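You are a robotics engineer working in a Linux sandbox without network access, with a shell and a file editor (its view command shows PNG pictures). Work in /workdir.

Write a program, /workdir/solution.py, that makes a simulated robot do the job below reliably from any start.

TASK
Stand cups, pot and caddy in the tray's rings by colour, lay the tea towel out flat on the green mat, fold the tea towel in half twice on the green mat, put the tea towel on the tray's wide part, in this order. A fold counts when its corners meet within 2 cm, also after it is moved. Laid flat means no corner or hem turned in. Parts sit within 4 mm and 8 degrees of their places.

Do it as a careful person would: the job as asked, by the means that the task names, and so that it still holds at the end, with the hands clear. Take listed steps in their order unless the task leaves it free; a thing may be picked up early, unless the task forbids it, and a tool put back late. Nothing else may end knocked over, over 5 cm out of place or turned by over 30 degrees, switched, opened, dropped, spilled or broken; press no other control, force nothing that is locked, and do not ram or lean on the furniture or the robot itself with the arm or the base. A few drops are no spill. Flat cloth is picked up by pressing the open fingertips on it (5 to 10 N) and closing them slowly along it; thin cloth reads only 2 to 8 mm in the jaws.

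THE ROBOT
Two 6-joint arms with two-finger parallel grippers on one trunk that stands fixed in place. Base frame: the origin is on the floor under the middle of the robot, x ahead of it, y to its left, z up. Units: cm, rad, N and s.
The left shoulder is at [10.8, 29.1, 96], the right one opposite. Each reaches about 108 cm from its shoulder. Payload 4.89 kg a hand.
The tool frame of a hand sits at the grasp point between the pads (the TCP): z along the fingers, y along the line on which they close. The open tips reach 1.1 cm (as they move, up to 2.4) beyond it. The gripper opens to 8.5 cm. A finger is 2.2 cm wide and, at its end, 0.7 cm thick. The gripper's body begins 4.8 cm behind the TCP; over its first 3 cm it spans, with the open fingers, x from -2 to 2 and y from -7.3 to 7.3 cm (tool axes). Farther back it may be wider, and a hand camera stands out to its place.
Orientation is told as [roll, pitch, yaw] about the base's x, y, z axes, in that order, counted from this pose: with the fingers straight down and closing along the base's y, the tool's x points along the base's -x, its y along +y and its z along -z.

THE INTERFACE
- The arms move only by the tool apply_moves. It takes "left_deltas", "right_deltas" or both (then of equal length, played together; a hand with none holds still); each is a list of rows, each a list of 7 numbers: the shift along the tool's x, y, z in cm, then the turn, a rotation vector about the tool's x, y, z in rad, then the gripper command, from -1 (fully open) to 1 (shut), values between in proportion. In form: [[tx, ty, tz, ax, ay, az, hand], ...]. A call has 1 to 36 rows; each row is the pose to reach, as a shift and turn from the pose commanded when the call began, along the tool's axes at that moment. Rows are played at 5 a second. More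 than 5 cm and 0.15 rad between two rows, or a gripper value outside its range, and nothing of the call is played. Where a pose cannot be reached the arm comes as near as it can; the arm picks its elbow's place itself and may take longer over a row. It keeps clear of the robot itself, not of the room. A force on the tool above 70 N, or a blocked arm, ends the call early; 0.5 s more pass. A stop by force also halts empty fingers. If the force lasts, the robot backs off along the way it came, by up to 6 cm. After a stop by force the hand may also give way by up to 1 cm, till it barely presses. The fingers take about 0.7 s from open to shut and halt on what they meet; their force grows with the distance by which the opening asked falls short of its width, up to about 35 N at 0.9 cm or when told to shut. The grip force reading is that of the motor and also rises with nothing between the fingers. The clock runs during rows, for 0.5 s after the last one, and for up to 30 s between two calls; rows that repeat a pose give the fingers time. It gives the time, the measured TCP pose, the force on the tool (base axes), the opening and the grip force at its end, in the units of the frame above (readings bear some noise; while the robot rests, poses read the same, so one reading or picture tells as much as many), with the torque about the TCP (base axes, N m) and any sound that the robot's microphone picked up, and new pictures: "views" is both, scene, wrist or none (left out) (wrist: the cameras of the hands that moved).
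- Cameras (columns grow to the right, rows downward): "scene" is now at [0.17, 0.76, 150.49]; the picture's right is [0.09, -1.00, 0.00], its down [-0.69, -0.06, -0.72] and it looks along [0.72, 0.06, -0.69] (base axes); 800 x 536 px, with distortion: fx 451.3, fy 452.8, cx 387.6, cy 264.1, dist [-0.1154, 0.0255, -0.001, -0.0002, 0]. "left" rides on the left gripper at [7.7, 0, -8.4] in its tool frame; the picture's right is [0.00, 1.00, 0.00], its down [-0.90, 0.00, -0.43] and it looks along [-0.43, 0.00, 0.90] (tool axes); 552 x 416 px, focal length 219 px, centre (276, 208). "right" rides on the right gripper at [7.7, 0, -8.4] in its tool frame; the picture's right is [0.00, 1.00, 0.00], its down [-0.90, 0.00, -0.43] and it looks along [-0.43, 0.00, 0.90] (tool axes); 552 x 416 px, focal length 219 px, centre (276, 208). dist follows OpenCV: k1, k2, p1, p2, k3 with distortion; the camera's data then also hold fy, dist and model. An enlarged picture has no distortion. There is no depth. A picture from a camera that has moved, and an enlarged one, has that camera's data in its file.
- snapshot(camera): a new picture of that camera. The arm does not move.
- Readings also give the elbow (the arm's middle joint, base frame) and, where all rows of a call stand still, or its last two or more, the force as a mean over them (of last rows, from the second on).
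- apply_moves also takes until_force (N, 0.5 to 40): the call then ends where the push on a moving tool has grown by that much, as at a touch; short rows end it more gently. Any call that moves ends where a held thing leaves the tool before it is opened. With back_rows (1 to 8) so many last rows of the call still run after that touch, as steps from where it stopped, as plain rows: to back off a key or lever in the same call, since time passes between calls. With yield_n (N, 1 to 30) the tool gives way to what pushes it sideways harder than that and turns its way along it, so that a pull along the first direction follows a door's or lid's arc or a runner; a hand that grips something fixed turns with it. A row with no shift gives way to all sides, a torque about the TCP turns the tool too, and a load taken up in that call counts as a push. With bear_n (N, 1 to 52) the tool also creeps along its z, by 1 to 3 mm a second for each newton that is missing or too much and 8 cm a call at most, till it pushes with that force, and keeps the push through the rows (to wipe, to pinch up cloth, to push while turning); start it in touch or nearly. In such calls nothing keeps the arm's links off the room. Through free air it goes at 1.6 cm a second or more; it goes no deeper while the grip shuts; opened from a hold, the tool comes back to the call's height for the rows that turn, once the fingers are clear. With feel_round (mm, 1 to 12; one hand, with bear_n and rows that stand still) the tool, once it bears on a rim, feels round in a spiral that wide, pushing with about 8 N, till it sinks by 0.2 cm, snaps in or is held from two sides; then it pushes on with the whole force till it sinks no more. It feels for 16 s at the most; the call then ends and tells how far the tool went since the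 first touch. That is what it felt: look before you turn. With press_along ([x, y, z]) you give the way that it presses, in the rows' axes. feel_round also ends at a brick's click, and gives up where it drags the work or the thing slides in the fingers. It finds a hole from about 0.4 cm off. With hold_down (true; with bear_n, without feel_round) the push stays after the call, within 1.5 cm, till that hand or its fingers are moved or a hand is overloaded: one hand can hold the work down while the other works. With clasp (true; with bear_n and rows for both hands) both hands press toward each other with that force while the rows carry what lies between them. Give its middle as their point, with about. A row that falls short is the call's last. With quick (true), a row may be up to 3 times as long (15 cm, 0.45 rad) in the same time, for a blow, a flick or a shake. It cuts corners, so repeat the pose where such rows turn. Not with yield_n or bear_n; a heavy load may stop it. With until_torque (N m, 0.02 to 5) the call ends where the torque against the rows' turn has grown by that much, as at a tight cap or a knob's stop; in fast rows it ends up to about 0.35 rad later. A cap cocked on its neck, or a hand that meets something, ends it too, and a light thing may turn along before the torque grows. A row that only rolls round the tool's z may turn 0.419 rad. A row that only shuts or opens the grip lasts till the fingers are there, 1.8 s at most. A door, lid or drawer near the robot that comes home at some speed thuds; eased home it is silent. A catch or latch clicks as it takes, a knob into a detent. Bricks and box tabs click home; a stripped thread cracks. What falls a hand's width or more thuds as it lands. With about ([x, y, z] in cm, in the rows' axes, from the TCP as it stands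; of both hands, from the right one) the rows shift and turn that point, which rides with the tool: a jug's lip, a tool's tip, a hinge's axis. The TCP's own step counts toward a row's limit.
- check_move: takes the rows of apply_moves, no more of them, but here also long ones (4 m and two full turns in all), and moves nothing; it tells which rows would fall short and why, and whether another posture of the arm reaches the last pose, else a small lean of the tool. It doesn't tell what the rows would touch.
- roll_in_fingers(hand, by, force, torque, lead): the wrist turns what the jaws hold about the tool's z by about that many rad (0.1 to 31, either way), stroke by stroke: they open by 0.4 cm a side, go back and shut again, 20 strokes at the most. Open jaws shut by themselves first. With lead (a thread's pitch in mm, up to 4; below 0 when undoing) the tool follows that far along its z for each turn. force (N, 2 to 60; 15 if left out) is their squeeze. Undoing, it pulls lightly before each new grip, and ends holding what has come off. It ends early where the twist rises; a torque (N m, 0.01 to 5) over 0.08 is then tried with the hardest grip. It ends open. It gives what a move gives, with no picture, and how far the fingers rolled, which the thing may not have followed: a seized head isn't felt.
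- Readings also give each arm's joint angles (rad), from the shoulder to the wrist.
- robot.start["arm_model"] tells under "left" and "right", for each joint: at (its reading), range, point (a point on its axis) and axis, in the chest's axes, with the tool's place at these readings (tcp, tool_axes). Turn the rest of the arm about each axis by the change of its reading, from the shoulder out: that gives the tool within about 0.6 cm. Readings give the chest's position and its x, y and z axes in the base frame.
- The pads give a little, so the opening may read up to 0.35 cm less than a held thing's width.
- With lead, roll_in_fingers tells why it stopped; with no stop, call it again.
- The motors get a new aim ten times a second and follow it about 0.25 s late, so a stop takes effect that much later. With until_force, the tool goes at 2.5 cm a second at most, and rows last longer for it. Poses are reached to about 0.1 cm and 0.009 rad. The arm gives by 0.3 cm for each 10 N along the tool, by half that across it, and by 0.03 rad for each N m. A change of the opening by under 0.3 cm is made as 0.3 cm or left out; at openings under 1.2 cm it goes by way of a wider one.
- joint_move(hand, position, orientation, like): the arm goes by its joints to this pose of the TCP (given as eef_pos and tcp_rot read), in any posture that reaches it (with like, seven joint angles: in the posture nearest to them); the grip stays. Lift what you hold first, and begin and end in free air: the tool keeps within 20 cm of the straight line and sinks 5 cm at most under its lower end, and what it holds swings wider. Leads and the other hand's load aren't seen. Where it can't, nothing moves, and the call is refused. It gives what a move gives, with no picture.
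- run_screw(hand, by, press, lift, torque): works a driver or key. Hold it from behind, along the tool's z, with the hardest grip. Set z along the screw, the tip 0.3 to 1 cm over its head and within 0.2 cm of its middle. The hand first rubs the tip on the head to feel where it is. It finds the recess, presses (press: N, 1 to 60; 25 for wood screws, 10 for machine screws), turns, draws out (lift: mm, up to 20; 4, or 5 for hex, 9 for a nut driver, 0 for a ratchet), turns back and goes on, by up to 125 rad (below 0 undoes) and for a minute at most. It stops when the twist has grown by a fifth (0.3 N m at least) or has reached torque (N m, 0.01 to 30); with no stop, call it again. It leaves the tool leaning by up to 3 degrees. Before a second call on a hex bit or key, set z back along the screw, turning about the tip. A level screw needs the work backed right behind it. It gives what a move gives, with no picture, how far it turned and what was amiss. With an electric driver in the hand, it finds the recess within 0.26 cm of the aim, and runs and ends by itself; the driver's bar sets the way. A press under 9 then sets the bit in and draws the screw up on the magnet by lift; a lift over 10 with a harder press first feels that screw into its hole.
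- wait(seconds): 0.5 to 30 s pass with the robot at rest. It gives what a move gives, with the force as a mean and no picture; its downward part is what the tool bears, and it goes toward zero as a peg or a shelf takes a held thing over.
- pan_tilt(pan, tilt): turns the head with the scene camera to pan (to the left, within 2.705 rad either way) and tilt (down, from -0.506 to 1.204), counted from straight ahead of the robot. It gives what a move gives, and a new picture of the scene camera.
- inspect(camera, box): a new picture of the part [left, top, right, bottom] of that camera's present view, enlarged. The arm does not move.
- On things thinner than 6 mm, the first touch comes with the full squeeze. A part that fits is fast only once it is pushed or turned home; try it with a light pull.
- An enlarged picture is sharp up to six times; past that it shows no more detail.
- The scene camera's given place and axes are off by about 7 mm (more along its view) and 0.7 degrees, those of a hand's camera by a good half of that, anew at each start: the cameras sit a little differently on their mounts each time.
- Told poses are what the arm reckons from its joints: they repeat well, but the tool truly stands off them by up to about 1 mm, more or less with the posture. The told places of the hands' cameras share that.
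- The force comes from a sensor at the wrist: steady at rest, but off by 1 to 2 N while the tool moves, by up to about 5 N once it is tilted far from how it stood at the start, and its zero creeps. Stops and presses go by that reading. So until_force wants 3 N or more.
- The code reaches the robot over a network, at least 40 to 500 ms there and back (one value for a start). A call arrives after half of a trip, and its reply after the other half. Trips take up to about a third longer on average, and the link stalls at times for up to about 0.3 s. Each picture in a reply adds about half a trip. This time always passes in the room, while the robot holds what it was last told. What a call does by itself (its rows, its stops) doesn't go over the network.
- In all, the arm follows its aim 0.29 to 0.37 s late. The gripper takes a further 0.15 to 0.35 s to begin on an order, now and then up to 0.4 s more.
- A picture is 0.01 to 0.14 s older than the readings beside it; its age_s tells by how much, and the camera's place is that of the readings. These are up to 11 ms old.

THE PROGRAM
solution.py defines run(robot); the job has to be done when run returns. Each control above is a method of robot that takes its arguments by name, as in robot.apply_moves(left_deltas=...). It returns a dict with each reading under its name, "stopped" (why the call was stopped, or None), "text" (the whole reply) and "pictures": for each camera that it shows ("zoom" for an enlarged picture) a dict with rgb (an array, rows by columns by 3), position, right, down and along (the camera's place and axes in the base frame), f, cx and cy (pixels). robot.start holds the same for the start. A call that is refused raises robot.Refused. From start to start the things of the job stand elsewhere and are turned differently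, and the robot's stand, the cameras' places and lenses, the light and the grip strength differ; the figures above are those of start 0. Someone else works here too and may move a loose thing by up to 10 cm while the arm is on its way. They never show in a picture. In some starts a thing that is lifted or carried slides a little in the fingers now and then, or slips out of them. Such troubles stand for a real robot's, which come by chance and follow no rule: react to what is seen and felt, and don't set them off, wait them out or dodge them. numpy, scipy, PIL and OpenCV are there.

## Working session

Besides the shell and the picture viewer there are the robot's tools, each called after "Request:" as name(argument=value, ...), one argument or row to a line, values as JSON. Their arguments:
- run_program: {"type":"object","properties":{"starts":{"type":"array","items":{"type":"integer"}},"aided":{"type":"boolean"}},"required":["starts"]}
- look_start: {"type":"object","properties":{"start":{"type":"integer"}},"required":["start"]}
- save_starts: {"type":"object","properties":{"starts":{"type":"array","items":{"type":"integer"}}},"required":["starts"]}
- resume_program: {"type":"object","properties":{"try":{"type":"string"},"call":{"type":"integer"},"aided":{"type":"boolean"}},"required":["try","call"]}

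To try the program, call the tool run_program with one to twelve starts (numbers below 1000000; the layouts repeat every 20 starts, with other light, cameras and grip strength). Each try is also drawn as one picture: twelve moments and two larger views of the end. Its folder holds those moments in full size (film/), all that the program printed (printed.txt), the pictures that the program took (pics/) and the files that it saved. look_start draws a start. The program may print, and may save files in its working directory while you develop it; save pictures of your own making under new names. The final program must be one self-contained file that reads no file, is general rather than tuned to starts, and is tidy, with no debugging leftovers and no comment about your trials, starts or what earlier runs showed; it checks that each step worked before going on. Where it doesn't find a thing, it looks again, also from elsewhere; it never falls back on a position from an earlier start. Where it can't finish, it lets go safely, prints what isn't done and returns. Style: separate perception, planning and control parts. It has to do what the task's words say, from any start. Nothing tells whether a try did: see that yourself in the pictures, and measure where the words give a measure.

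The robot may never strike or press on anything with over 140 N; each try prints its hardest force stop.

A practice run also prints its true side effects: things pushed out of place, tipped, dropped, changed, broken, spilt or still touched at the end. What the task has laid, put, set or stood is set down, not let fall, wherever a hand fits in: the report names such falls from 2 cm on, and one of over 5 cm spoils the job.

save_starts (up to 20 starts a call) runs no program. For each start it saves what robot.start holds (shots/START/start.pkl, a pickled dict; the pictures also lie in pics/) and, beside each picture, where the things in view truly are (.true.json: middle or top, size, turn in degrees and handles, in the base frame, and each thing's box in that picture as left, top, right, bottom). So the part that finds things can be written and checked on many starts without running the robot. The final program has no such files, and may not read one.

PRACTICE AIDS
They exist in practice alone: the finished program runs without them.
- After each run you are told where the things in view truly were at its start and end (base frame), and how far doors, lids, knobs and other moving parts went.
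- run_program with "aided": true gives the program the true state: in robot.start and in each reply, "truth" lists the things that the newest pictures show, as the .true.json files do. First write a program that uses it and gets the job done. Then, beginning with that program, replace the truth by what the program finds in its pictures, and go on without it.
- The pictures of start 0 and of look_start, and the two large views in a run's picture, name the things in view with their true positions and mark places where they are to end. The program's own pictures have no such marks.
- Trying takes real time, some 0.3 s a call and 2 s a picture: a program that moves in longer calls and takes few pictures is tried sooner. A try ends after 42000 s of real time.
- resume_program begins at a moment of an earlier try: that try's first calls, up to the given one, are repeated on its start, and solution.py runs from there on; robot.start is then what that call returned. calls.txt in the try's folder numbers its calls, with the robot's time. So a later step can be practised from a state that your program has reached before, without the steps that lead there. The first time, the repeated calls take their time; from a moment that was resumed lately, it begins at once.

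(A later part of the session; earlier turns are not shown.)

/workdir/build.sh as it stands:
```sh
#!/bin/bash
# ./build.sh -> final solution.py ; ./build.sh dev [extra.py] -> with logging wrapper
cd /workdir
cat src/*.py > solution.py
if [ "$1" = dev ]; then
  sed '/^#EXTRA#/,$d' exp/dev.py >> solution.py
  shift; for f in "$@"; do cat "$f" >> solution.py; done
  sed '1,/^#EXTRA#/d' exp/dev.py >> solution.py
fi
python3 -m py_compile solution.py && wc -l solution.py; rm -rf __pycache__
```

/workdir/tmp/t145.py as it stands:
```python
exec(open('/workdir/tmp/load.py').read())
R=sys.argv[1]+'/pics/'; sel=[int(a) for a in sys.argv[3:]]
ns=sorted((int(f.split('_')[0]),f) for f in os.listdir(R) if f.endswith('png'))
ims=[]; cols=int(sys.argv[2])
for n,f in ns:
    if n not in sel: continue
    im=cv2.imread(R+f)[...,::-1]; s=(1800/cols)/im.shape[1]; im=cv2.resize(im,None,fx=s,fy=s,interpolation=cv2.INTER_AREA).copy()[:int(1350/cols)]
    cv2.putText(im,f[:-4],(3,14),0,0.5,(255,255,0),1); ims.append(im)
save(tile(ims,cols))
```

Request:
run_program(
  starts=[247,262,266,263,237,238,239,254,231,225,200,246],
)

```text
start 247: the program ran to its end; ended at 201 s after 95 calls; force stops 0; side effects: none; picture: runs/058_start247/film.png
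truly, at the start (base frame, cm): tea tray middle [95.1, 30.9, 73.0], turned 3.0 degrees; small tea cup middle [71.5, 10.8, 74.6], turned -109.0 degrees; small tea cup middle [87.7, 10.7, 74.6], turned -105.0 degrees; sugar pot middle [62.3, 9.0, 74.8], turned -134.0 degrees; tea caddy middle [80.0, 8.0, 74.8], turned -83.0 degrees; tea towel middle [69.0, 34.4, 74.1], its own corners [[70.3, 47.2, 72.1], [64.3, 40.7, 72.1], [72.5, 20.5, 72.1], [73.5, 25.8, 72.1]], 21% lying open; green mat top [84.0, -20.2, 72.0], turned -90.0 degrees; tray's wide part top [98.8, 31.1, 72.6], turned 3.0 degrees
truly, at the end (base frame, cm): tea tray middle [95.1, 30.9, 73.0], turned 3.0 degrees; small tea cup middle [85.1, 26.9, 75.2], turned -110.0 degrees; small tea cup middle [85.5, 20.1, 75.2], turned -103.0 degrees; sugar pot middle [84.8, 33.7, 75.4], turned -135.0 degrees; tea caddy middle [84.4, 40.5, 75.4], turned -83.0 degrees; tea towel middle [69.0, 34.4, 74.1], its own corners [[70.3, 47.2, 72.1], [64.3, 40.7, 72.1], [72.5, 20.5, 72.1], [73.5, 25.8, 72.1]], 21% lying open; green mat top [84.0, -20.2, 72.0], turned -90.0 degrees; tray's wide part top [98.8, 31.1, 72.6], turned 3.0 degrees; microfibre cloth middle [65.1, 77.9, 74.3], its own corners [[47.4, 93.7, 74.3], [49.5, 61.4, 74.3], [81.8, 62.8, 74.4], [79.7, 95.0, 74.3]], 100% lying open; folded yellow t-shirt middle [68.8, -66.4, 75.1], turned 1.0 degrees; folded yellow t-shirt middle [68.5, -66.6, 73.0], turned -1.0 degrees
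Looking again: the cup is not between the fingers.
Done.

start 262: the program ran to its end; ended at 191 s after 93 calls; force stops 0; side effects: none; picture: runs/058_start262/film.png
truly, at the start (base frame, cm): tea tray middle [94.6, 36.7, 73.0], turned -1.0 degrees; small tea cup middle [65.4, 13.2, 74.6], turned 105.0 degrees; small tea cup middle [90.3, 16.1, 74.6], turned -85.0 degrees; sugar pot middle [59.0, 22.5, 74.8], turned 96.0 degrees; tea caddy middle [74.7, 17.9, 74.8], turned -87.0 degrees; tea towel middle [71.5, 35.4, 74.0], its own corners [[70.4, 47.9, 72.1], [65.5, 40.0, 72.1], [78.4, 23.5, 72.1], [79.6, 26.5, 72.1]], 21% lying open; green mat top [84.0, -15.2, 72.0], turned -90.0 degrees; tray's wide part top [98.3, 36.6, 72.6], turned -1.0 degrees
truly, at the end (base frame, cm): tea tray middle [94.6, 36.7, 73.0], turned -1.0 degrees; small tea cup middle [84.1, 26.7, 75.2], turned 105.0 degrees; small tea cup middle [84.4, 33.4, 75.2], turned -103.0 degrees; sugar pot middle [84.5, 40.3, 75.4], turned 94.0 degrees; tea caddy middle [84.7, 47.1, 75.4], turned -87.0 degrees; tea towel middle [71.5, 35.4, 74.0], its own corners [[70.4, 47.9, 72.1], [65.5, 40.0, 72.1], [78.4, 23.5, 72.1], [79.6, 26.5, 72.1]], 21% lying open; green mat top [84.0, -15.2, 72.0], turned -90.0 degrees; tray's wide part top [98.3, 36.6, 72.6], turned -1.0 degrees; folded yellow t-shirt middle [68.8, -61.4, 75.1], turned 1.0 degrees; folded yellow t-shirt middle [68.5, -61.6, 73.0], turned -1.0 degrees; microfibre cloth middle [65.1, 82.9, 74.3], its own corners [[47.4, 98.7, 74.3], [49.5, 66.4, 74.3], [81.8, 67.8, 74.4], [79.7, 100.0, 74.3]], 100% lying open
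Looking again: the cup is no longer where it was.
Done.

start 266: the program ran to its end; ended at 184 s after 83 calls; force stops 0; side effects: none; picture: runs/058_start266/film.png
truly, at the start (base frame, cm): tea tray middle [92.4, 31.1, 73.0], turned 1.0 degrees; small tea cup middle [70.0, 8.7, 74.6], turned -1.0 degrees; small tea cup middle [93.9, 9.4, 74.6], turned 107.0 degrees; sugar pot middle [60.5, 14.8, 74.8], turned -98.0 degrees; tea caddy middle [82.8, 8.3, 74.8], turned 103.0 degrees; tea towel middle [63.6, 31.8, 74.1], its own corners [[62.6, 43.2, 72.1], [58.3, 35.9, 72.1], [71.6, 18.7, 72.1], [59.8, 24.8, 74.5]], 20% lying open; green mat top [84.0, -20.2, 72.0], turned -90.0 degrees; tray's wide part top [96.1, 31.2, 72.6], turned 1.0 degrees
truly, at the end (base frame, cm): tea tray middle [92.4, 31.1, 73.0], turned 1.0 degrees; small tea cup middle [82.4, 20.8, 75.2], turned 0.0 degrees; small tea cup middle [82.3, 27.5, 75.2], turned 107.0 degrees; sugar pot middle [82.2, 34.3, 75.4], turned -99.0 degrees; tea caddy middle [82.1, 41.1, 75.4], turned 103.0 degrees; tea towel middle [63.6, 31.8, 74.1], its own corners [[62.6, 43.2, 72.1], [58.3, 35.9, 72.1], [71.6, 18.7, 72.1], [59.8, 24.8, 74.5]], 20% lying open; green mat top [84.0, -20.2, 72.0], turned -90.0 degrees; tray's wide part top [96.1, 31.2, 72.6], turned 1.0 degrees; microfibre cloth middle [65.1, 77.9, 74.3], its own corners [[47.4, 93.7, 74.3], [49.5, 61.4, 74.3], [81.8, 62.8, 74.4], [79.7, 95.0, 74.3]], 100% lying open; folded yellow t-shirt middle [68.8, -66.4, 75.1], turned 1.0 degrees; folded yellow t-shirt middle [68.5, -66.6, 73.0], turned -1.0 degrees
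Done.

start 263: the program crashed; ended at 734 s after 225 calls; force stops 0; side effects: none; picture: runs/058_start263/film.png
truly, at the start (base frame, cm): tea tray middle [90.5, 37.1, 73.0], turned 92.0 degrees; small tea cup middle [60.5, 14.2, 74.6], turned -172.0 degrees; small tea cup middle [93.8, 12.9, 74.6], turned 128.0 degrees; sugar pot middle [55.6, 24.3, 74.8], turned 93.0 degrees; tea caddy middle [71.9, 14.7, 74.8], turned -165.0 degrees; tea towel middle [59.7, 38.3, 74.0], its own corners [[57.7, 50.1, 72.1], [54.4, 41.3, 72.1], [66.4, 24.8, 72.3], [54.9, 34.2, 73.0]], 19% lying open; green mat top [79.0, -15.2, 72.0], turned -90.0 degrees; tray's wide part top [90.3, 40.8, 72.6], turned 92.0 degrees
truly, at the end (base frame, cm): tea tray middle [90.5, 37.1, 73.0], turned 92.0 degrees; small tea cup middle [94.1, 27.1, 75.2], turned -172.0 degrees; small tea cup middle [101.0, 27.4, 75.2], turned 129.0 degrees; sugar pot middle [68.5, 20.5, 74.7], turned 42.0 degrees; tea caddy middle [72.0, 14.6, 74.8], turned -164.0 degrees; tea towel middle [59.7, 38.3, 74.0], its own corners [[57.7, 50.1, 72.1], [54.4, 41.3, 72.1], [66.4, 24.8, 72.3], [54.9, 34.2, 73.0]], 19% lying open; green mat top [79.0, -15.2, 72.0], turned -90.0 degrees; tray's wide part top [90.3, 40.8, 72.6], turned 92.0 degrees; folded yellow t-shirt middle [63.8, -61.4, 75.1], turned 1.0 degrees; folded yellow t-shirt middle [63.5, -61.6, 73.0], turned -1.0 degrees
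Looking again: stopped in row 6 (left hand): the held thing left the tool; the commanded pose is now the measured one.
Looking again: stopped in row 7 (left hand): the held thing left the tool; the commanded pose is now the measured one.
Looking again: the fingers met something above the pot.
Looking again: the fingers met something above the pot.
Looking again: the fingers met something above the pot.
Looking again: the fingers met something above the pot.
Looking again: the fingers met something above the pot.
DEV-EXC RuntimeError: dev time cap

start 237: the program ran to its end; ended at 177 s after 83 calls; force stops 0; side effects: none; picture: runs/058_start237/film.png
truly, at the start (base frame, cm): tea tray middle [95.8, 24.4, 73.0], turned -92.0 degrees; small tea cup middle [70.5, 5.3, 74.6], turned -90.0 degrees; small tea cup middle [90.5, 3.4, 74.6], turned -65.0 degrees; sugar pot middle [62.7, 5.6, 74.8], turned -92.0 degrees; tea caddy middle [81.2, 3.5, 74.8], turned 44.0 degrees; tea towel middle [63.9, 26.6, 74.1], its own corners [[61.7, 40.2, 72.1], [57.3, 31.6, 72.1], [70.2, 13.3, 72.2], [72.6, 16.9, 72.1]], 24% lying open; green mat top [84.0, -25.2, 72.0], turned -90.0 degrees; tray's wide part top [95.7, 20.7, 72.6], turned -92.0 degrees
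truly, at the end (base frame, cm): tea tray middle [95.8, 24.4, 73.0], turned -92.0 degrees; small tea cup middle [92.8, 34.7, 75.2], turned -90.0 degrees; small tea cup middle [85.9, 34.8, 75.2], turned -68.0 degrees; sugar pot middle [99.5, 34.4, 75.4], turned -98.0 degrees; tea caddy middle [106.3, 34.2, 75.4], turned 31.0 degrees; tea towel middle [63.9, 26.6, 74.1], its own corners [[61.7, 40.2, 72.1], [57.3, 31.6, 72.1], [70.2, 13.3, 72.2], [72.6, 16.9, 72.1]], 24% lying open; green mat top [84.0, -25.2, 72.0], turned -90.0 degrees; tray's wide part top [95.7, 20.7, 72.6], turned -92.0 degrees; microfibre cloth middle [65.1, 72.9, 74.3], its own corners [[47.4, 88.7, 74.3], [49.5, 56.4, 74.3], [81.8, 57.8, 74.4], [79.7, 90.0, 74.3]], 100% lying open; folded yellow t-shirt middle [68.8, -71.4, 75.1], turned 1.0 degrees; folded yellow t-shirt middle [68.5, -71.6, 73.0], turned -1.0 degrees
Done.

start 238: the program ran to its end; ended at 249 s after 109 calls; force stops 0; side effects: none; picture: runs/058_start238/film.png
truly, at the start (base frame, cm): tea tray middle [95.4, 30.6, 73.0], turned 1.0 degrees; small tea cup middle [72.0, 12.6, 74.6], turned -98.0 degrees; small tea cup middle [87.4, 10.6, 74.6], turned 123.0 degrees; sugar pot middle [61.2, 9.8, 74.8], turned 152.0 degrees; tea caddy middle [79.2, 11.2, 74.8], turned -92.0 degrees; tea towel middle [65.8, 32.4, 74.0], its own corners [[61.7, 44.5, 72.1], [60.0, 34.9, 72.1], [75.4, 20.4, 72.1], [62.5, 26.0, 72.1]], 19% lying open; green mat top [84.0, -20.2, 72.0], turned -90.0 degrees; tray's wide part top [99.2, 30.7, 72.6], turned 1.0 degrees
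truly, at the end (base frame, cm): tea tray middle [95.4, 30.6, 73.0], turned 1.0 degrees; small tea cup middle [85.4, 20.2, 75.2], turned -103.0 degrees; small tea cup middle [85.3, 27.0, 75.2], turned 114.0 degrees; sugar pot middle [85.3, 33.9, 75.4], turned 169.0 degrees; tea caddy middle [85.2, 40.7, 75.4], turned -92.0 degrees; tea towel middle [65.8, 32.4, 74.0], its own corners [[61.7, 44.5, 72.1], [60.0, 34.9, 72.1], [75.4, 20.4, 72.1], [62.5, 26.0, 72.1]], 19% lying open; green mat top [84.0, -20.2, 72.0], turned -90.0 degrees; tray's wide part top [99.2, 30.7, 72.6], turned 1.0 degrees; microfibre cloth middle [65.1, 77.9, 74.3], its own corners [[47.4, 93.7, 74.3], [49.5, 61.4, 74.3], [81.8, 62.8, 74.4], [79.7, 95.0, 74.3]], 100% lying open; folded yellow t-shirt middle [68.8, -66.4, 75.1], turned 1.0 degrees; folded yellow t-shirt middle [68.5, -66.6, 73.0], turned -1.0 degrees
Looking again: stopped in row 5 (left hand): the held thing left the tool; the commanded pose is now the measured one.
Looking again: stopped in row 7 (left hand): the held thing left the tool; the commanded pose is now the measured one.
Done.

start 239: the program ran to its end; ended at 279 s after 110 calls; force stops 0; side effects: none; picture: runs/058_start239/film.png
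truly, at the start (base frame, cm): tea tray middle [87.9, 36.3, 73.0], turned 4.0 degrees; small tea cup middle [64.8, 13.1, 74.6], turned -96.0 degrees; small tea cup middle [86.3, 15.5, 74.6], turned 170.0 degrees; sugar pot middle [58.2, 20.8, 74.8], turned -97.0 degrees; tea caddy middle [78.4, 15.8, 74.8], turned -80.0 degrees; tea towel middle [62.6, 39.0, 74.1], its own corners [[57.5, 51.0, 72.1], [55.3, 44.6, 72.1], [70.4, 27.6, 74.8], [69.5, 28.8, 73.2]], 22% lying open; green mat top [79.0, -15.2, 72.0], turned -90.0 degrees; tray's wide part top [91.7, 36.6, 72.6], turned 4.0 degrees
truly, at the end (base frame, cm): tea tray middle [88.0, 36.5, 73.0], turned 4.0 degrees; small tea cup middle [78.7, 25.8, 75.2], turned -111.0 degrees; small tea cup middle [78.0, 32.5, 75.2], turned 161.0 degrees; sugar pot middle [77.7, 39.2, 75.4], turned -98.0 degrees; tea caddy middle [77.2, 46.1, 75.4], turned -80.0 degrees; tea towel middle [62.8, 39.0, 74.0], its own corners [[57.5, 51.0, 72.1], [55.3, 44.6, 72.1], [70.2, 27.7, 74.9], [69.5, 28.2, 73.0]], 22% lying open; green mat top [79.0, -15.2, 72.0], turned -90.0 degrees; tray's wide part top [91.7, 36.8, 72.6], turned 4.0 degrees; folded yellow t-shirt middle [63.8, -61.4, 75.1], turned 1.0 degrees; folded yellow t-shirt middle [63.5, -61.6, 73.0], turned -1.0 degrees; microfibre cloth middle [60.1, 82.9, 74.3], its own corners [[42.4, 98.7, 74.3], [44.5, 66.4, 74.3], [76.7, 67.8, 74.4], [74.7, 100.1, 74.3]], 100% lying open
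Done.

start 254: the program ran to its end; ended at 224 s after 96 calls; force stops 0; side effects: none; picture: runs/058_start254/film.png
truly, at the start (base frame, cm): tea tray middle [97.4, 33.9, 73.0], turned -172.0 degrees; small tea cup middle [70.0, 8.6, 74.6], turned -100.0 degrees; small tea cup middle [100.8, 8.0, 74.6], turned -52.0 degrees; sugar pot middle [60.7, 8.7, 74.8], turned -104.0 degrees; tea caddy middle [83.4, 12.1, 74.8], turned -80.0 degrees; tea towel middle [64.4, 33.1, 74.2], its own corners [[65.9, 44.4, 72.1], [59.7, 38.7, 72.1], [69.9, 19.7, 72.2], [67.9, 27.8, 73.5]], 20% lying open; green mat top [84.0, -20.2, 72.0], turned -90.0 degrees; tray's wide part top [93.7, 33.4, 72.6], turned -172.0 degrees
truly, at the end (base frame, cm): tea tray middle [97.4, 33.9, 73.0], turned -172.0 degrees; small tea cup middle [106.8, 38.7, 75.2], turned -103.0 degrees; small tea cup middle [106.0, 45.6, 75.2], turned -52.0 degrees; sugar pot middle [107.7, 32.1, 75.4], turned -97.0 degrees; tea caddy middle [108.8, 25.3, 75.4], turned -75.0 degrees; tea towel middle [64.4, 33.1, 74.2], its own corners [[65.9, 44.4, 72.1], [59.7, 38.7, 72.1], [69.9, 19.7, 72.2], [67.9, 27.8, 73.5]], 20% lying open; green mat top [84.0, -20.2, 72.0], turned -90.0 degrees; tray's wide part top [93.7, 33.4, 72.6], turned -172.0 degrees; microfibre cloth middle [65.1, 77.9, 74.3], its own corners [[47.4, 93.7, 74.3], [49.5, 61.4, 74.3], [81.8, 62.8, 74.4], [79.7, 95.0, 74.3]], 100% lying open; folded yellow t-shirt middle [68.8, -66.4, 75.1], turned 1.0 degrees; folded yellow t-shirt middle [68.5, -66.6, 73.0], turned -1.0 degrees
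Looking again: stopped in row 6 (left hand): the held thing left the tool; the commanded pose is now the measured one.
Done.

start 231: the program ran to its end; ended at 210 s after 96 calls; force stops 0; side effects: none; picture: runs/058_start231/film.png
truly, at the start (base frame, cm): tea tray middle [92.0, 37.3, 73.0], turned 4.0 degrees; small tea cup middle [66.8, 13.4, 74.6], turned -167.0 degrees; small tea cup middle [84.0, 16.7, 74.6], turned -153.0 degrees; sugar pot middle [54.8, 21.5, 74.8], turned -93.0 degrees; tea caddy middle [74.4, 13.0, 74.8], turned -94.0 degrees; tea towel middle [62.6, 38.7, 74.2], its own corners [[66.4, 49.5, 72.1], [59.5, 45.0, 72.1], [64.0, 23.4, 73.6], [61.5, 36.6, 77.8]], 19% lying open; green mat top [79.0, -15.2, 72.0], turned -90.0 degrees; tray's wide part top [95.7, 37.6, 72.6], turned 4.0 degrees
truly, at the end (base frame, cm): tea tray middle [92.0, 37.3, 73.0], turned 4.0 degrees; small tea cup middle [82.0, 33.3, 75.2], turned -134.0 degrees; small tea cup middle [82.5, 26.5, 75.2], turned -153.0 degrees; sugar pot middle [81.6, 40.1, 75.4], turned -96.0 degrees; tea caddy middle [81.3, 46.9, 75.4], turned -81.0 degrees; tea towel middle [62.6, 38.7, 74.2], its own corners [[66.4, 49.5, 72.1], [59.5, 45.0, 72.1], [64.0, 23.4, 73.6], [61.5, 36.6, 77.8]], 19% lying open; green mat top [79.0, -15.2, 72.0], turned -90.0 degrees; tray's wide part top [95.7, 37.6, 72.6], turned 4.0 degrees; folded yellow t-shirt middle [63.8, -61.4, 75.1], turned 1.0 degrees; folded yellow t-shirt middle [63.5, -61.6, 73.0], turned -1.0 degrees; microfibre cloth middle [60.1, 82.9, 74.3], its own corners [[42.4, 98.7, 74.3], [44.5, 66.4, 74.3], [76.7, 67.8, 74.4], [74.7, 100.1, 74.3]], 100% lying open
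Looking again: stopped in row 7 (left hand): the held thing left the tool; the commanded pose is now the measured one.
Done.

start 225: the program ran to its end; ended at 219 s after 96 calls; force stops 0; side effects: none; picture: runs/058_start225/film.png
truly, at the start (base frame, cm): tea tray middle [93.1, 31.4, 73.0], turned 7.0 degrees; small tea cup middle [68.8, 10.7, 74.6], turned -85.0 degrees; small tea cup middle [93.3, 9.1, 74.6], turned 125.0 degrees; sugar pot middle [60.5, 11.1, 74.8], turned -106.0 degrees; tea caddy middle [81.0, 10.6, 74.8], turned -25.0 degrees; tea towel middle [65.9, 31.1, 74.0], its own corners [[63.3, 43.2, 72.3], [59.9, 34.6, 72.1], [74.6, 19.4, 72.1], [74.7, 24.1, 72.1]], 20% lying open; green mat top [84.0, -20.2, 72.0], turned -90.0 degrees; tray's wide part top [96.8, 31.8, 72.6], turned 7.0 degrees; microfibre cloth middle [65.1, 77.9, 74.3], its own corners [[47.4, 93.7, 74.3], [49.5, 61.4, 74.3], [81.8, 62.8, 74.4], [79.7, 95.0, 74.3]], 100% lying open; teapot lid middle [92.9, 70.3, 86.9], turned 110.0 degrees
truly, at the end (base frame, cm): tea tray middle [93.1, 31.4, 73.0], turned 7.0 degrees; small tea cup middle [84.3, 20.0, 75.2], turned -81.0 degrees; small tea cup middle [83.4, 26.8, 75.2], turned 126.0 degrees; sugar pot middle [82.7, 33.6, 75.4], turned -101.0 degrees; tea caddy middle [81.8, 40.3, 75.4], turned -26.0 degrees; tea towel middle [65.9, 31.1, 74.0], its own corners [[63.3, 43.2, 72.3], [59.9, 34.6, 72.1], [74.6, 19.4, 72.1], [74.7, 24.1, 72.1]], 20% lying open; green mat top [84.0, -20.2, 72.0], turned -90.0 degrees; tray's wide part top [96.8, 31.8, 72.6], turned 7.0 degrees; microfibre cloth middle [65.1, 77.9, 74.3], its own corners [[47.4, 93.7, 74.3], [49.5, 61.4, 74.3], [81.8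, 62.8, 74.4], [79.7, 95.0, 74.3]], 100% lying open; folded yellow t-shirt middle [68.8, -66.4, 75.1], turned 1.0 degrees; folded yellow t-shirt middle [68.5, -66.6, 73.0], turned -1.0 degrees
Looking again: stopped in row 6 (left hand): the held thing left the tool; the commanded pose is now the measured one.
Done.

start 200: the program ran to its end; ended at 219 s after 93 calls; force stops 0; side effects: none; picture: runs/058_start200/film.png
truly, at the start (base frame, cm): tea tray middle [95.0, 37.6, 73.0], turned -90.0 degrees; small tea cup middle [75.8, 15.7, 74.6], turned 102.0 degrees; small tea cup middle [94.4, 15.8, 74.6], turned -115.0 degrees; sugar pot middle [66.0, 18.6, 74.8], turned -113.0 degrees; tea caddy middle [85.2, 15.7, 74.8], turned 167.0 degrees; tea towel middle [72.8, 36.7, 73.8], its own corners [[71.5, 49.4, 72.2], [67.0, 41.7, 72.1], [78.2, 22.4, 72.1], [68.9, 30.4, 74.0]], 19% lying open; green mat top [89.0, -15.2, 72.0], turned -90.0 degrees; tray's wide part top [95.0, 33.8, 72.6], turned -90.0 degrees
truly, at the end (base frame, cm): tea tray middle [95.0, 37.6, 73.0], turned -90.0 degrees; small tea cup middle [91.7, 47.7, 75.2], turned 103.0 degrees; small tea cup middle [84.8, 47.8, 75.2], turned -116.0 degrees; sugar pot middle [98.4, 47.7, 75.4], turned -113.0 degrees; tea caddy middle [105.3, 47.6, 75.4], turned 167.0 degrees; tea towel middle [72.8, 36.7, 73.8], its own corners [[71.5, 49.4, 72.2], [67.0, 41.7, 72.1], [78.2, 22.4, 72.1], [68.9, 30.4, 74.0]], 19% lying open; green mat top [89.0, -15.2, 72.0], turned -90.0 degrees; tray's wide part top [95.0, 33.8, 72.6], turned -90.0 degrees; folded yellow t-shirt middle [73.8, -61.4, 75.1], turned 1.0 degrees; folded yellow t-shirt middle [73.5, -61.6, 73.0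], turned -1.0 degrees; microfibre cloth middle [70.1, 82.9, 74.3], its own corners [[52.4, 98.7, 74.3], [54.5, 66.4, 74.3], [86.8, 67.8, 74.4], [84.7, 100.0, 74.3]], 100% lying open
Looking again: the caddy is no longer where it was.
Done.

start 246: the program ran to its end; ended at 208 s after 89 calls; force stops 0; side effects: none; picture: runs/058_start246/film.png
truly, at the start (base frame, cm): tea tray middle [92.4, 31.1, 73.0], turned 1.0 degrees; small tea cup middle [70.0, 8.7, 74.6], turned -1.0 degrees; small tea cup middle [93.9, 9.4, 74.6], turned 107.0 degrees; sugar pot middle [60.5, 14.8, 74.8], turned -98.0 degrees; tea caddy middle [82.8, 8.3, 74.8], turned 103.0 degrees; tea towel middle [63.6, 31.8, 74.1], its own corners [[62.6, 43.2, 72.1], [58.3, 35.9, 72.1], [71.6, 18.7, 72.1], [59.8, 24.8, 74.5]], 20% lying open; green mat top [84.0, -20.2, 72.0], turned -90.0 degrees; tray's wide part top [96.1, 31.2, 72.6], turned 1.0 degrees; microfibre cloth middle [65.1, 77.9, 74.3], its own corners [[47.4, 93.7, 74.3], [49.5, 61.4, 74.3], [81.8, 62.8, 74.4], [79.7, 95.0, 74.3]], 100% lying open
truly, at the end (base frame, cm): tea tray middle [92.4, 31.1, 73.0], turned 1.0 degrees; small tea cup middle [82.3, 20.7, 75.2], turned -1.0 degrees; small tea cup middle [82.3, 27.5, 75.2], turned 108.0 degrees; sugar pot middle [82.2, 34.4, 75.4], turned -99.0 degrees; tea caddy middle [82.0, 41.1, 75.4], turned 104.0 degrees; tea towel middle [63.6, 31.8, 74.1], its own corners [[62.6, 43.2, 72.1], [58.3, 35.9, 72.1], [71.6, 18.7, 72.1], [59.8, 24.8, 74.5]], 20% lying open; green mat top [84.0, -20.2, 72.0], turned -90.0 degrees; tray's wide part top [96.1, 31.2, 72.6], turned 1.0 degrees; microfibre cloth middle [65.1, 77.9, 74.3], its own corners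 [[47.4, 93.7, 74.3], [49.5, 61.4, 74.3], [81.8, 62.8, 74.4], [79.7, 95.0, 74.3]], 100% lying open; folded yellow t-shirt middle [68.8, -66.4, 75.1], turned 1.0 degrees; folded yellow t-shirt middle [68.5, -66.6, 73.0], turned -1.0 degrees
Done.
```

```bash
cd /workdir; ./build.sh >/dev/null; cut -c1-260 runs/058_start263/log.txt | sed -n 1,400p | grep -v "^ *$" | tail -75; ls runs/058_start263/pics | grep png | tr '\n' ' '
```

```text
   > find_pose (3, 'pot [68.59 20.38 74.6 ] tilt 94 az -49 sc 0.53 ')
   > find_pose (3, 'pot [63.56 39.3  74.43] tilt 83 az 135 sc 0.34 ')
   > find_pose (3, 'pot [60.76 35.11 74.87] tilt 0 az 0 sc 0.18 ')
   > find_pose (3, 'pot [51.91 44.1  75.6 ] tilt 127 az 179 sc 0.31 ')
   > find_pose (3, 'pot [55.22 37.8  75.71] tilt 125 az -150 sc 0.30 ')
   > find_pose (3, 'pot [104.19  55.65  74.87] tilt 0 az 0 sc 0.31 ')
   > find_likely pot [68.59 20.38 74.6 ] tilt 94 az -49 sc 0.53  | pot [56.69 45.17 75.31] tilt 49 az -35 sc 0.39  | pot [63.56 39.3  74.43] tilt 83 az 135 sc 0.34  | pot [104.19  55.65  74.87] tilt 0 az 0 sc 0.31  | pot [51.91 44.1  75.6 ] tilt 127 az 179 sc 
207 real  826 t 661.5 n16 l [68.71, 19.91, 89.6] [-0.  -0.1 -1.2] F[-0.1, -0.8, 0.5] w8.51 g0.0 
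208 pic left towel None None None
209 real  830 t 665.0 n12 l [68.97, 20.37, 89.62] [ 0.  -0.1  0. ] F[0.3, -0.9, 0.2] w8.51 g0.1 
210 pic left towel None None None
211 real  833 t 668.7 n12 l [68.73, 20.72, 89.6] [ 0.01 -0.1   1.2 ] F[0.3, 0.0, 0.0] w8.51 g0.0 
212 pic left towel None None None
   > find_pose (6, 'pot [68.58 20.36 74.64] tilt 94 az -49 sc 0.59 ')
   > survey_tea_set cup [94.45 26.84 75.22] tilt 0 az 0 sc 0.76  | cup [101.36  27.12  75.22] tilt 0 az 0 sc 0.58  | caddy [71.98 14.5  74.87] tilt 0 az 0 sc 0.87  | pot [68.58 20.36 74.64] tilt 94 az -49 sc 0.59 
   > plan_carry ('pot', array([68.58, 20.36, 74.64]), array([87.63, 26.56, 75.47]), 0.0, array([ 2.3 ,  0.9 , -0.85, -0.16]))
213 real  843 t 677.8 n18 l [69.47, 19.42, 83.97] [ 0.23  0.59 -0.47] F[0.3, -0.3, 0.1] w7.04 g0.0 
214 real  844 t 679.5 n4 l [69.63, 19.2, 83.02] [-0.01  0.73 -0.85] F[0.4, 0.5, -0.4] w7.04 g0.1 
215 pic left towel None None None
   > refine_place pot [68.4  20.45 74.64] tilt 94 az -49 sc 0.70  shift [-0.18  0.09  0.  ]
216 real  848 t 684.8 n18 l [69.51, 19.25, 75.92] [ 0.    0.73 -0.85] F[0.1, 1.1, 1.9] w7.04 g0.3 stopped in row 18 (left hand): the force on the tool changed by as muc
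PRINT Looking again: the fingers met something above the pot.
217 real  849 t 686.3 n1 l [69.51, 19.25, 75.92] [ 0.    0.73 -0.85] F[0.4, 0.5, 0.2] w7.65 g0.1 
218 real  851 t 689.0 n9 l [69.52, 19.2, 93.96] [ 0.    0.73 -0.85] F[0.8, 0.3, -0.5] w7.65 g0.0 
219 real  853 t 692.7 n14 l [47.95, 61.94, 103.98] [-0.01 -0.    0.  ] F[0.1, -0.5, 0.5] w8.51 g0.0 
220 pic scene towel None None None
221 real  856 t 696.0 n10 l [72.5, 35.51, 101.57] [ 0.01 -0.15 -0.15] F[-0.1, -0.3, 0.4] w8.51 g0.1 
222 pic left towel None None None
223 real  859 t 699.4 n11 l [74.57, 13.63, 101.81] [-0.   -0.15  0.85] F[-0.9, -0.4, 0.3] w8.51 g0.0 
224 pic left towel None None None
   > refine_tray (array([90.76, 36.82]), np.float64(0.82), None)
   > find_pose (3, 'pot [86.75 26.42 75.47] tilt 0 az 0 sc 0.10 ')
   > find_pose (3, 'pot [68.56 20.47 74.6 ] tilt 95 az -47 sc 0.50 ')
   > find_pose (3, 'pot [55.42 45.15 75.74] tilt 118 az 139 sc 0.42 ')
   > find_pose (3, 'pot [64.07 38.65 74.42] tilt 116 az -52 sc 0.34 ')
   > find_pose (3, 'pot [60.86 28.57 74.87] tilt 0 az 0 sc 0.23 ')
   > find_pose (3, 'pot [57.11 43.76 74.87] tilt 0 az 0 sc 0.28 ')
   > find_pose (3, 'pot [79.98 51.25 74.38] tilt 121 az -85 sc 0.18 ')
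   > find_pose (3, 'pot [48.85 48.56 74.87] tilt 0 az 0 sc 0.20 ')
   > find_likely pot [68.56 20.47 74.6 ] tilt 95 az -47 sc 0.50  | pot [55.42 45.15 75.74] tilt 118 az 139 sc 0.42  | pot [64.07 38.65 74.42] tilt 116 az -52 sc 0.34 
225 real  913 t 734.4 n19 l [68.6, 20.05, 89.66] [-0.   -0.1  -1.19] F[0.4, -0.3, 0.8] w8.51 g0.0 
Traceback (most recent call last):
  File "solution.py", line 3333, in run
    try: _run(_Spy(robot))
         ~~~~^^^^^^^^^^^^^
  File "solution.py", line 3330, in run
    table = measure_table(rig); seat_tea_set(rig, table); print('Done.'); withdraw(rig)
                                ~~~~~~~~~~~~^^^^^^^^^^^^
  File "solution.py", line 3297, in g
    return f(*a, **k)
  File "solution.py", line 2675, in seat_tea_set
    tea_set = survey_tea_set(rig, table, attempt, tea_set)
  File "solution.py", line 3224, in g
    r = f(*a, **k)
  File "solution.py", line 2533, in survey_tea_set
    seek_missing(rig, tea_set, views, table.things_side)
    ~~~~~~~~~~~~^^^^^^^^^^^^^^^^^^^^^^^^^^^^^^^^^^^^^^^^
  File "solution.py", line 2512, in seek_missing
    found = apart(found + [looked_at(guess)])
                           ~~~~~~~~~^^^^^^^
  File "solution.py", line 2506, in looked_at
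    close_views.append(rig.look("left"))
                       ~~~~~~~~^^^^^^^^
  File "solution.py", line 2200, in look
    return self.view(camera, self.picture(camera, framing))
                             ~~~~~~~~~~~~^^^^^^^^^^^^^^^^^
  File "solution.py", line 2182, in picture
    return self.call("snapshot", camera=camera)["pictures"][camera]
           ~~~~~~~~~^^^^^^^^^^^^^^^^^^^^^^^^^^^
  File "solution.py", line 2071, in call
    return getattr(self.robot, control)(**arguments)
           ~~~~~~~~~~~~~~~~~~~~~~~~~~~~^^^^^^^^^^^^^
  File "solution.py", line 3208, in call
    if _time.time() - _T0 > CAP[0]: raise RuntimeError('dev time cap')
                                    ^^^^^^^^^^^^^^^^^^^^^^^^^^^^^^^^^^
000_left.png 000_right.png 000_scene.png 002_right.png 005_scene.png 013_right.png 014_left.png 016_right.png 017_left.png 020_right.png 021_left.png 023_right.png 024_left.png 027_zoom.png 028_zoom.png 030_left.png 033_left.png 036_left.png 042_left.png 045_left.png 052_left.png 059_left.png 061_left.png 068_left.png 077_zoom.png 079_left.png 081_left.png 084_left.png 086_left.png 088_left.png 092_left.png 100_zoom.png 102_left.png 105_left.png 108_left.png 110_left.png 112_left.png 116_left.png 118_left.png 120_left.png 124_left.png 126_left.png 128_left.png 132_left.png 134_left.png 136_left.png 140_left.png 142_left.png 144_left.png 148_left.png 153_zoom.png 156_left.png 158_left.png 161_left.png 163_left.png 165_left.png 168_left.png 171_left.png 173_left.png 175_left.png 177_left.png 180_left.png 182_left.png 185_left.png 187_left.png 189_left.png 193_left.png 198_zoom.png 200_left.png 202_left.png 205_left.png 207_left.png 209_left.png 212_left.png 218_zoom.png 220_left.png 222_left.png 225_left.png 227_left.png 229_left.png 232_left.png 238_zoom.png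 240_left.png 242_left.png 245_left.png 247_left.png 249_left.png 252_left.png 257_zoom.png 259_left.png 262_left.png 
```

```bash
cd /workdir; grep -n "plan_carry\|plan_aside\|PRINT\|stopped\|refine_place" runs/058_start263/log.txt | cut -c1-230; python3 tmp/t145.py runs/058_start263 4 68 77 92 100 108 148 153 168 245 247 249 252; sed -n 1,112p src/40_reach.py
```

```text
8:  7 real   15 t  18.5 n23 r [68.78, -23.39, 74.33] [ 0.  0. -0.] F[0.2, 1.2, 0.5] w3.01 g0.0 stopped in row 3 (right hand): the force on the tool changed by as muc
37:   > plan_carry ('cup', array([93.97, 12.61, 74.62]), array([101.24,  26.95,  75.22]), 0.0, array([1.08, 0.4 , 0.  , 0.  ]))
38:   > plan_carry ('cup', array([60.6 , 14.17, 74.62]), array([101.24,  26.95,  75.22]), 0.0, array([1.08, 0.4 , 0.  , 0.  ]))
41:   > refine_place cup [93.89 12.84 74.62] tilt 0 az 0 sc 0.84  shift [-0.09  0.23  0.  ]
57: 37 real  125 t  80.0 n21 l [100.79, 27.29, 76.54] [-0.01 -0.4   0.  ] F[-1.0, -0.9, 1.7] w5.41 g15.5 stopped in row 15 (left hand): the force on the tool changed by as muc
60:   > plan_carry ('cup', array([60.6 , 14.17, 74.62]), array([94.26, 27.03, 75.22]), 0.0, array([0.89, 0.  , 0.  , 0.  ]))
63:   > refine_place cup [60.53 14.1  74.62] tilt 0 az 0 sc 0.82  shift [-0.07 -0.07  0.  ]
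79: 49 real  152 t 107.2 n20 l [94.21, 27.09, 76.54] [0.   0.01 0.  ] F[-0.5, -0.3, 1.3] w5.5 g16.2 stopped in row 15 (left hand): the force on the tool changed by as muc
82:   > plan_carry ('pot', array([55.8 , 24.29, 74.87]), array([87.43, 26.81, 75.47]), 0.0, array([0.96, 0.  , 0.79, 0.47]))
85:   > refine_place pot [55.69 24.19 74.87] tilt 0 az 0 sc 0.78  shift [-0.11 -0.1   0.  ]
88: 56 real  166 t 123.2 n10 l [62.95, 19.31, 80.74] [0.   0.   0.78] F[0.0, -0.6, 0.6] w4.77 g0.2 stopped in row 6 (left hand): the held thing left the tool; the comman
89:PRINT Looking again: stopped in row 6 (left hand): the held thing left the tool; the commanded pose is now the measured one.
116:   > plan_carry ('pot', array([62.66, 17.7 , 74.65]), array([87.61, 26.58, 75.47]), 0.0, array([ 2.1 ,  0.9 , -0.66,  0.  ]))
120:   > refine_place pot [62.52 17.76 74.65] tilt 92 az -47 sc 0.64  shift [-0.14  0.06  0.  ]
123: 76 real  286 t 199.9 n7 l [70.37, 18.09, 82.63] [ 0.2   0.69 -0.69] F[-0.3, 0.5, -0.8] w4.74 g0.1 stopped in row 7 (left hand): the held thing left the tool; the comman
124:PRINT Looking again: stopped in row 7 (left hand): the held thing left the tool; the commanded pose is now the measured one.
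183:   > plan_carry ('pot', array([68.56, 20.35, 74.73]), array([87.65, 26.56, 75.47]), 0.0, array([ 2.29,  0.9 , -0.84, -0.16]))
187:   > refine_place pot [68.46 20.45 74.73] tilt 94 az -48 sc 0.64  shift [-0.1   0.11  0.  ]
188:122 real  442 t 340.7 n18 l [69.53, 19.31, 75.98] [-0.01  0.73 -0.85] F[0.7, 0.0, 0.1] w7.04 g0.2 stopped in row 18 (left hand): the force on the tool changed by as muc
189:PRINT Looking again: the fingers met something above the pot.
242:   > plan_carry ('pot', array([68.57, 20.36, 74.68]), array([87.63, 26.56, 75.47]), 0.0, array([ 2.3 ,  0.9 , -0.85, -0.16]))
246:   > refine_place pot [68.44 20.42 74.68] tilt 93 az -49 sc 0.69  shift [-0.13  0.05  0.  ]
247:162 real  587 t 469.3 n18 l [69.49, 19.28, 75.95] [-0.01  0.73 -0.85] F[0.3, -0.1, 0.9] w7.04 g0.0 stopped in row 18 (left hand): the force on the tool changed by as muc
248:PRINT Looking again: the fingers met something above the pot.
275:   > plan_carry ('pot', array([68.59, 20.4 , 74.61]), array([87.62, 26.58, 75.47]), 0.0, array([ 2.23,  0.9 , -0.85,  0.  ]))
279:   > refine_place pot [68.45 20.45 74.61] tilt 92 az -49 sc 0.71  shift [-0.14  0.05  0.  ]
280:180 real  675 t 541.2 n18 l [69.21, 19.6, 75.63] [-0.01  0.7  -0.85] F[-0.3, 0.2, 0.8] w7.04 g0.5 stopped in row 18 (left hand): the force on the tool changed by as muc
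281:PRINT Looking again: the fingers met something above the pot.
308:   > plan_carry ('pot', array([68.58, 20.35, 74.67]), array([87.64, 26.54, 75.47]), 0.0, array([ 2.28,  0.9 , -0.85, -0.16]))
312:   > refine_place pot [68.45 20.46 74.67] tilt 94 az -49 sc 0.69  shift [-0.13  0.11  0.  ]
313:198 real  760 t 612.6 n18 l [69.53, 19.22, 75.99] [-0.01  0.73 -0.86] F[0.0, 0.8, 1.5] w7.04 g0.0 stopped in row 18 (left hand): the force on the tool changed by as muc
314:PRINT Looking again: the fingers met something above the pot.
341:   > plan_carry ('pot', array([68.58, 20.36, 74.64]), array([87.63, 26.56, 75.47]), 0.0, array([ 2.3 ,  0.9 , -0.85, -0.16]))
345:   > refine_place pot [68.4  20.45 74.64] tilt 94 az -49 sc 0.70  shift [-0.18  0.09  0.  ]
346:216 real  848 t 684.8 n18 l [69.51, 19.25, 75.92] [ 0.    0.73 -0.85] F[0.1, 1.1, 1.9] w7.04 g0.3 stopped in row 18 (left hand): the force on the tool changed by as muc
347:PRINT Looking again: the fingers met something above the pot.


# ======================================================================================
# Planning: what the arms reach, and the hand's shape
# ======================================================================================

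HANDS = ("left", "right")
CAMERA_PLACE = np.array([7.7, 0.0, -8.4])
CAMERA_AXES = np.array([[0.0, 1.0, 0.0], [-0.903, 0.0, -0.43], [-0.43, 0.0, 0.903]])
CAMERA_AIM = np.array([-0.243, 0.0, 0.97])
FINGER_HALF_WIDTH, FINGER_THICKNESS = 1.1, 0.75
NEAREST_TIP_X = 46.0  # any nearer, and a hand that points ahead has its wrist at the trunk


class Trouble(Exception):
    """A step cannot go on as it was planned."""


class Arm:
    """Which poses one arm can take, from the robot's description of its joints."""

    def __init__(self, start, hand):
        model = start["arm_model"][hand]
        points, axes = np.array(model["point"], float), np.array(model["axis"], float)
        tcp, fingers = np.array(model["tcp"], float), np.array(model["tool_axes"][2], float)
        links = np.diff(points[[1, 3, 4]], axis=0)
        self.base = points[0] + start["chest position"]
        self.span = np.linalg.norm(np.cross(links, axes[1]), axis=1).sum()
        self.wrist_length = abs((points[6] - points[5]) @ axes[5])
        self.hand_length = (tcp - points[5]) @ fingers
        self.side_offset = (tcp - self.hand_length * fingers - points[0]) @ axes[1]
        self.roll_limit = model["range"][6][1] - 0.15
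        self.turns_yaw = np.array([axes[0, 2], 0, 0, 0, 0, 0, axes[6, 2]])

    def rough_yaw(self, joint_angles):
        """The hand's yaw with its whole turns, which the orientation alone doesn't tell."""
        return float(self.turns_yaw @ joint_angles)

    def outward(self, place):
        return unit(place[:2] - self.base[:2])

    def wrist_at(self, pose):
        """Where the forearm meets the wrist, and the azimuth at which the arm reaches out."""
        fingers = pose.axes[:, 2]
        wrist = pose.position - self.hand_length * fingers
        offset = wrist - self.base
        azimuth = angle_of(offset) - math.asin(self.side_offset / max(math.hypot(*offset[:2]), 20))
        return wrist - self.wrist_length * unit(np.cross(fingers, hinge_at(azimuth))), azimuth

    def reaches(self, pose, spare=1.2):
        forearm_end, azimuth = self.wrist_at(pose)
        stretch = np.linalg.norm(np.cross(forearm_end - self.base, hinge_at(azimuth)))
        return stretch < self.span - spare and abs(pose.yaw - azimuth) < self.roll_limit

    def shape_at(self, pose, opening):
        """The hand and the wrist as balls: their centres and radii."""
        (centres, radii), (forearm_end, azimuth) = hand_shape(opening), self.wrist_at(pose)
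        housing = forearm_end - np.outer((0.0, self.side_offset), hinge_at(azimuth))
        return np.vstack([pose.place_of(centres), housing]), np.r_[radii, 6.0, 6.0]

    def placing(self, tool_point, place, yaw, lean=(0.0, 0.0)):
        """The pose that puts a tool point at a place, leaned outward as far as that takes."""
        for extra in np.arange(0.0, 1.2, 0.04):
            pose = Pose.placing(tool_point, place, yaw, lean + extra * self.outward(place))
            if self.reaches(pose):
                return pose
        raise Trouble(f"{np.round(place)} is out of reach")

    def eased(self, pose):
        """The pose itself or, if it is a little too far, leaned outward about the fingertips."""
        if self.reaches(pose, 0.7):
            return pose
        return self.placing(SHUT_TIP, pose.place_of(SHUT_TIP), pose.yaw, pose.lean)

    def viewpoint(self, target, standoff, yaw=0.0, tilt=0.0, lean=(0.0, 0.0)):
        """A pose from which the hand's camera has the target in view, clear of the fingers."""
        aim = CAMERA_PLACE + standoff * CAMERA_AIM
        return self.placing(aim, target, yaw, tilt * heading(yaw) + lean)


def hinge_at(azimuth):
    """The direction of the shoulder's and the elbow's axes."""
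    return at_height(left_of(heading(azimuth)), 0.0)


def tip_reach(opening):
    """How far the fingertips stand out beyond the TCP."""
    return math.sqrt(5.7 ** 2 - (opening / 2 - 0.5) ** 2) - 3.3


SHUT_TIP = tip_reach(0.0) * UP


@functools.lru_cache
def hand_shape(opening):
    """The hand as balls in tool axes: their centres and radii."""
    tip, inner = tip_reach(opening), opening / 2
    balls = [(x, side * (inner + y), tip - back, 0.0) for side in (-1, 1)
             for x in (-FINGER_HALF_WIDTH, 0.0, FINGER_HALF_WIDTH)
             for y in (0.0, FINGER_THICKNESS) for back in (0.0, 1.2, 2.4, 3.6)]
    balls += [(x, side * (inner + y), tip - back, 0.7) for side in (-1, 1) for x in (-0.7, 0.7)
              for y, back in ((1.0, 4.4), (1.8, 5.4), (2.4, 6.8))]
    balls += [(0.0, y, -6.8, 2.0) for y in np.linspace(-inner - 1, inner + 1, 5)]
    knuckle = (3.1, -9.0) + 3.2 * heading(0.58 - math.asin((inner - 0.55) / 5.75))
    balls += [(x, side * y, z, 0.9) for side in (-1, 1) for x in (-0.6, 0.6)
              for y, z in np.linspace(knuckle, (inner + 2.4, tip - 5.8), 3)]
    balls += [(0.0, 0.0, z, 4.2) for z in (-11.0, -15.0, -19.0)] + [(0.0, 0.0, -24.0, 6.0)]
    balls += [(CAMERA_PLACE[0], y, CAMERA_PLACE[2] - 1.0, 2.8) for y in (-1.0, 1.0)]
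    balls = np.array(balls)
    return balls[:, :3], balls[:, 3]
```

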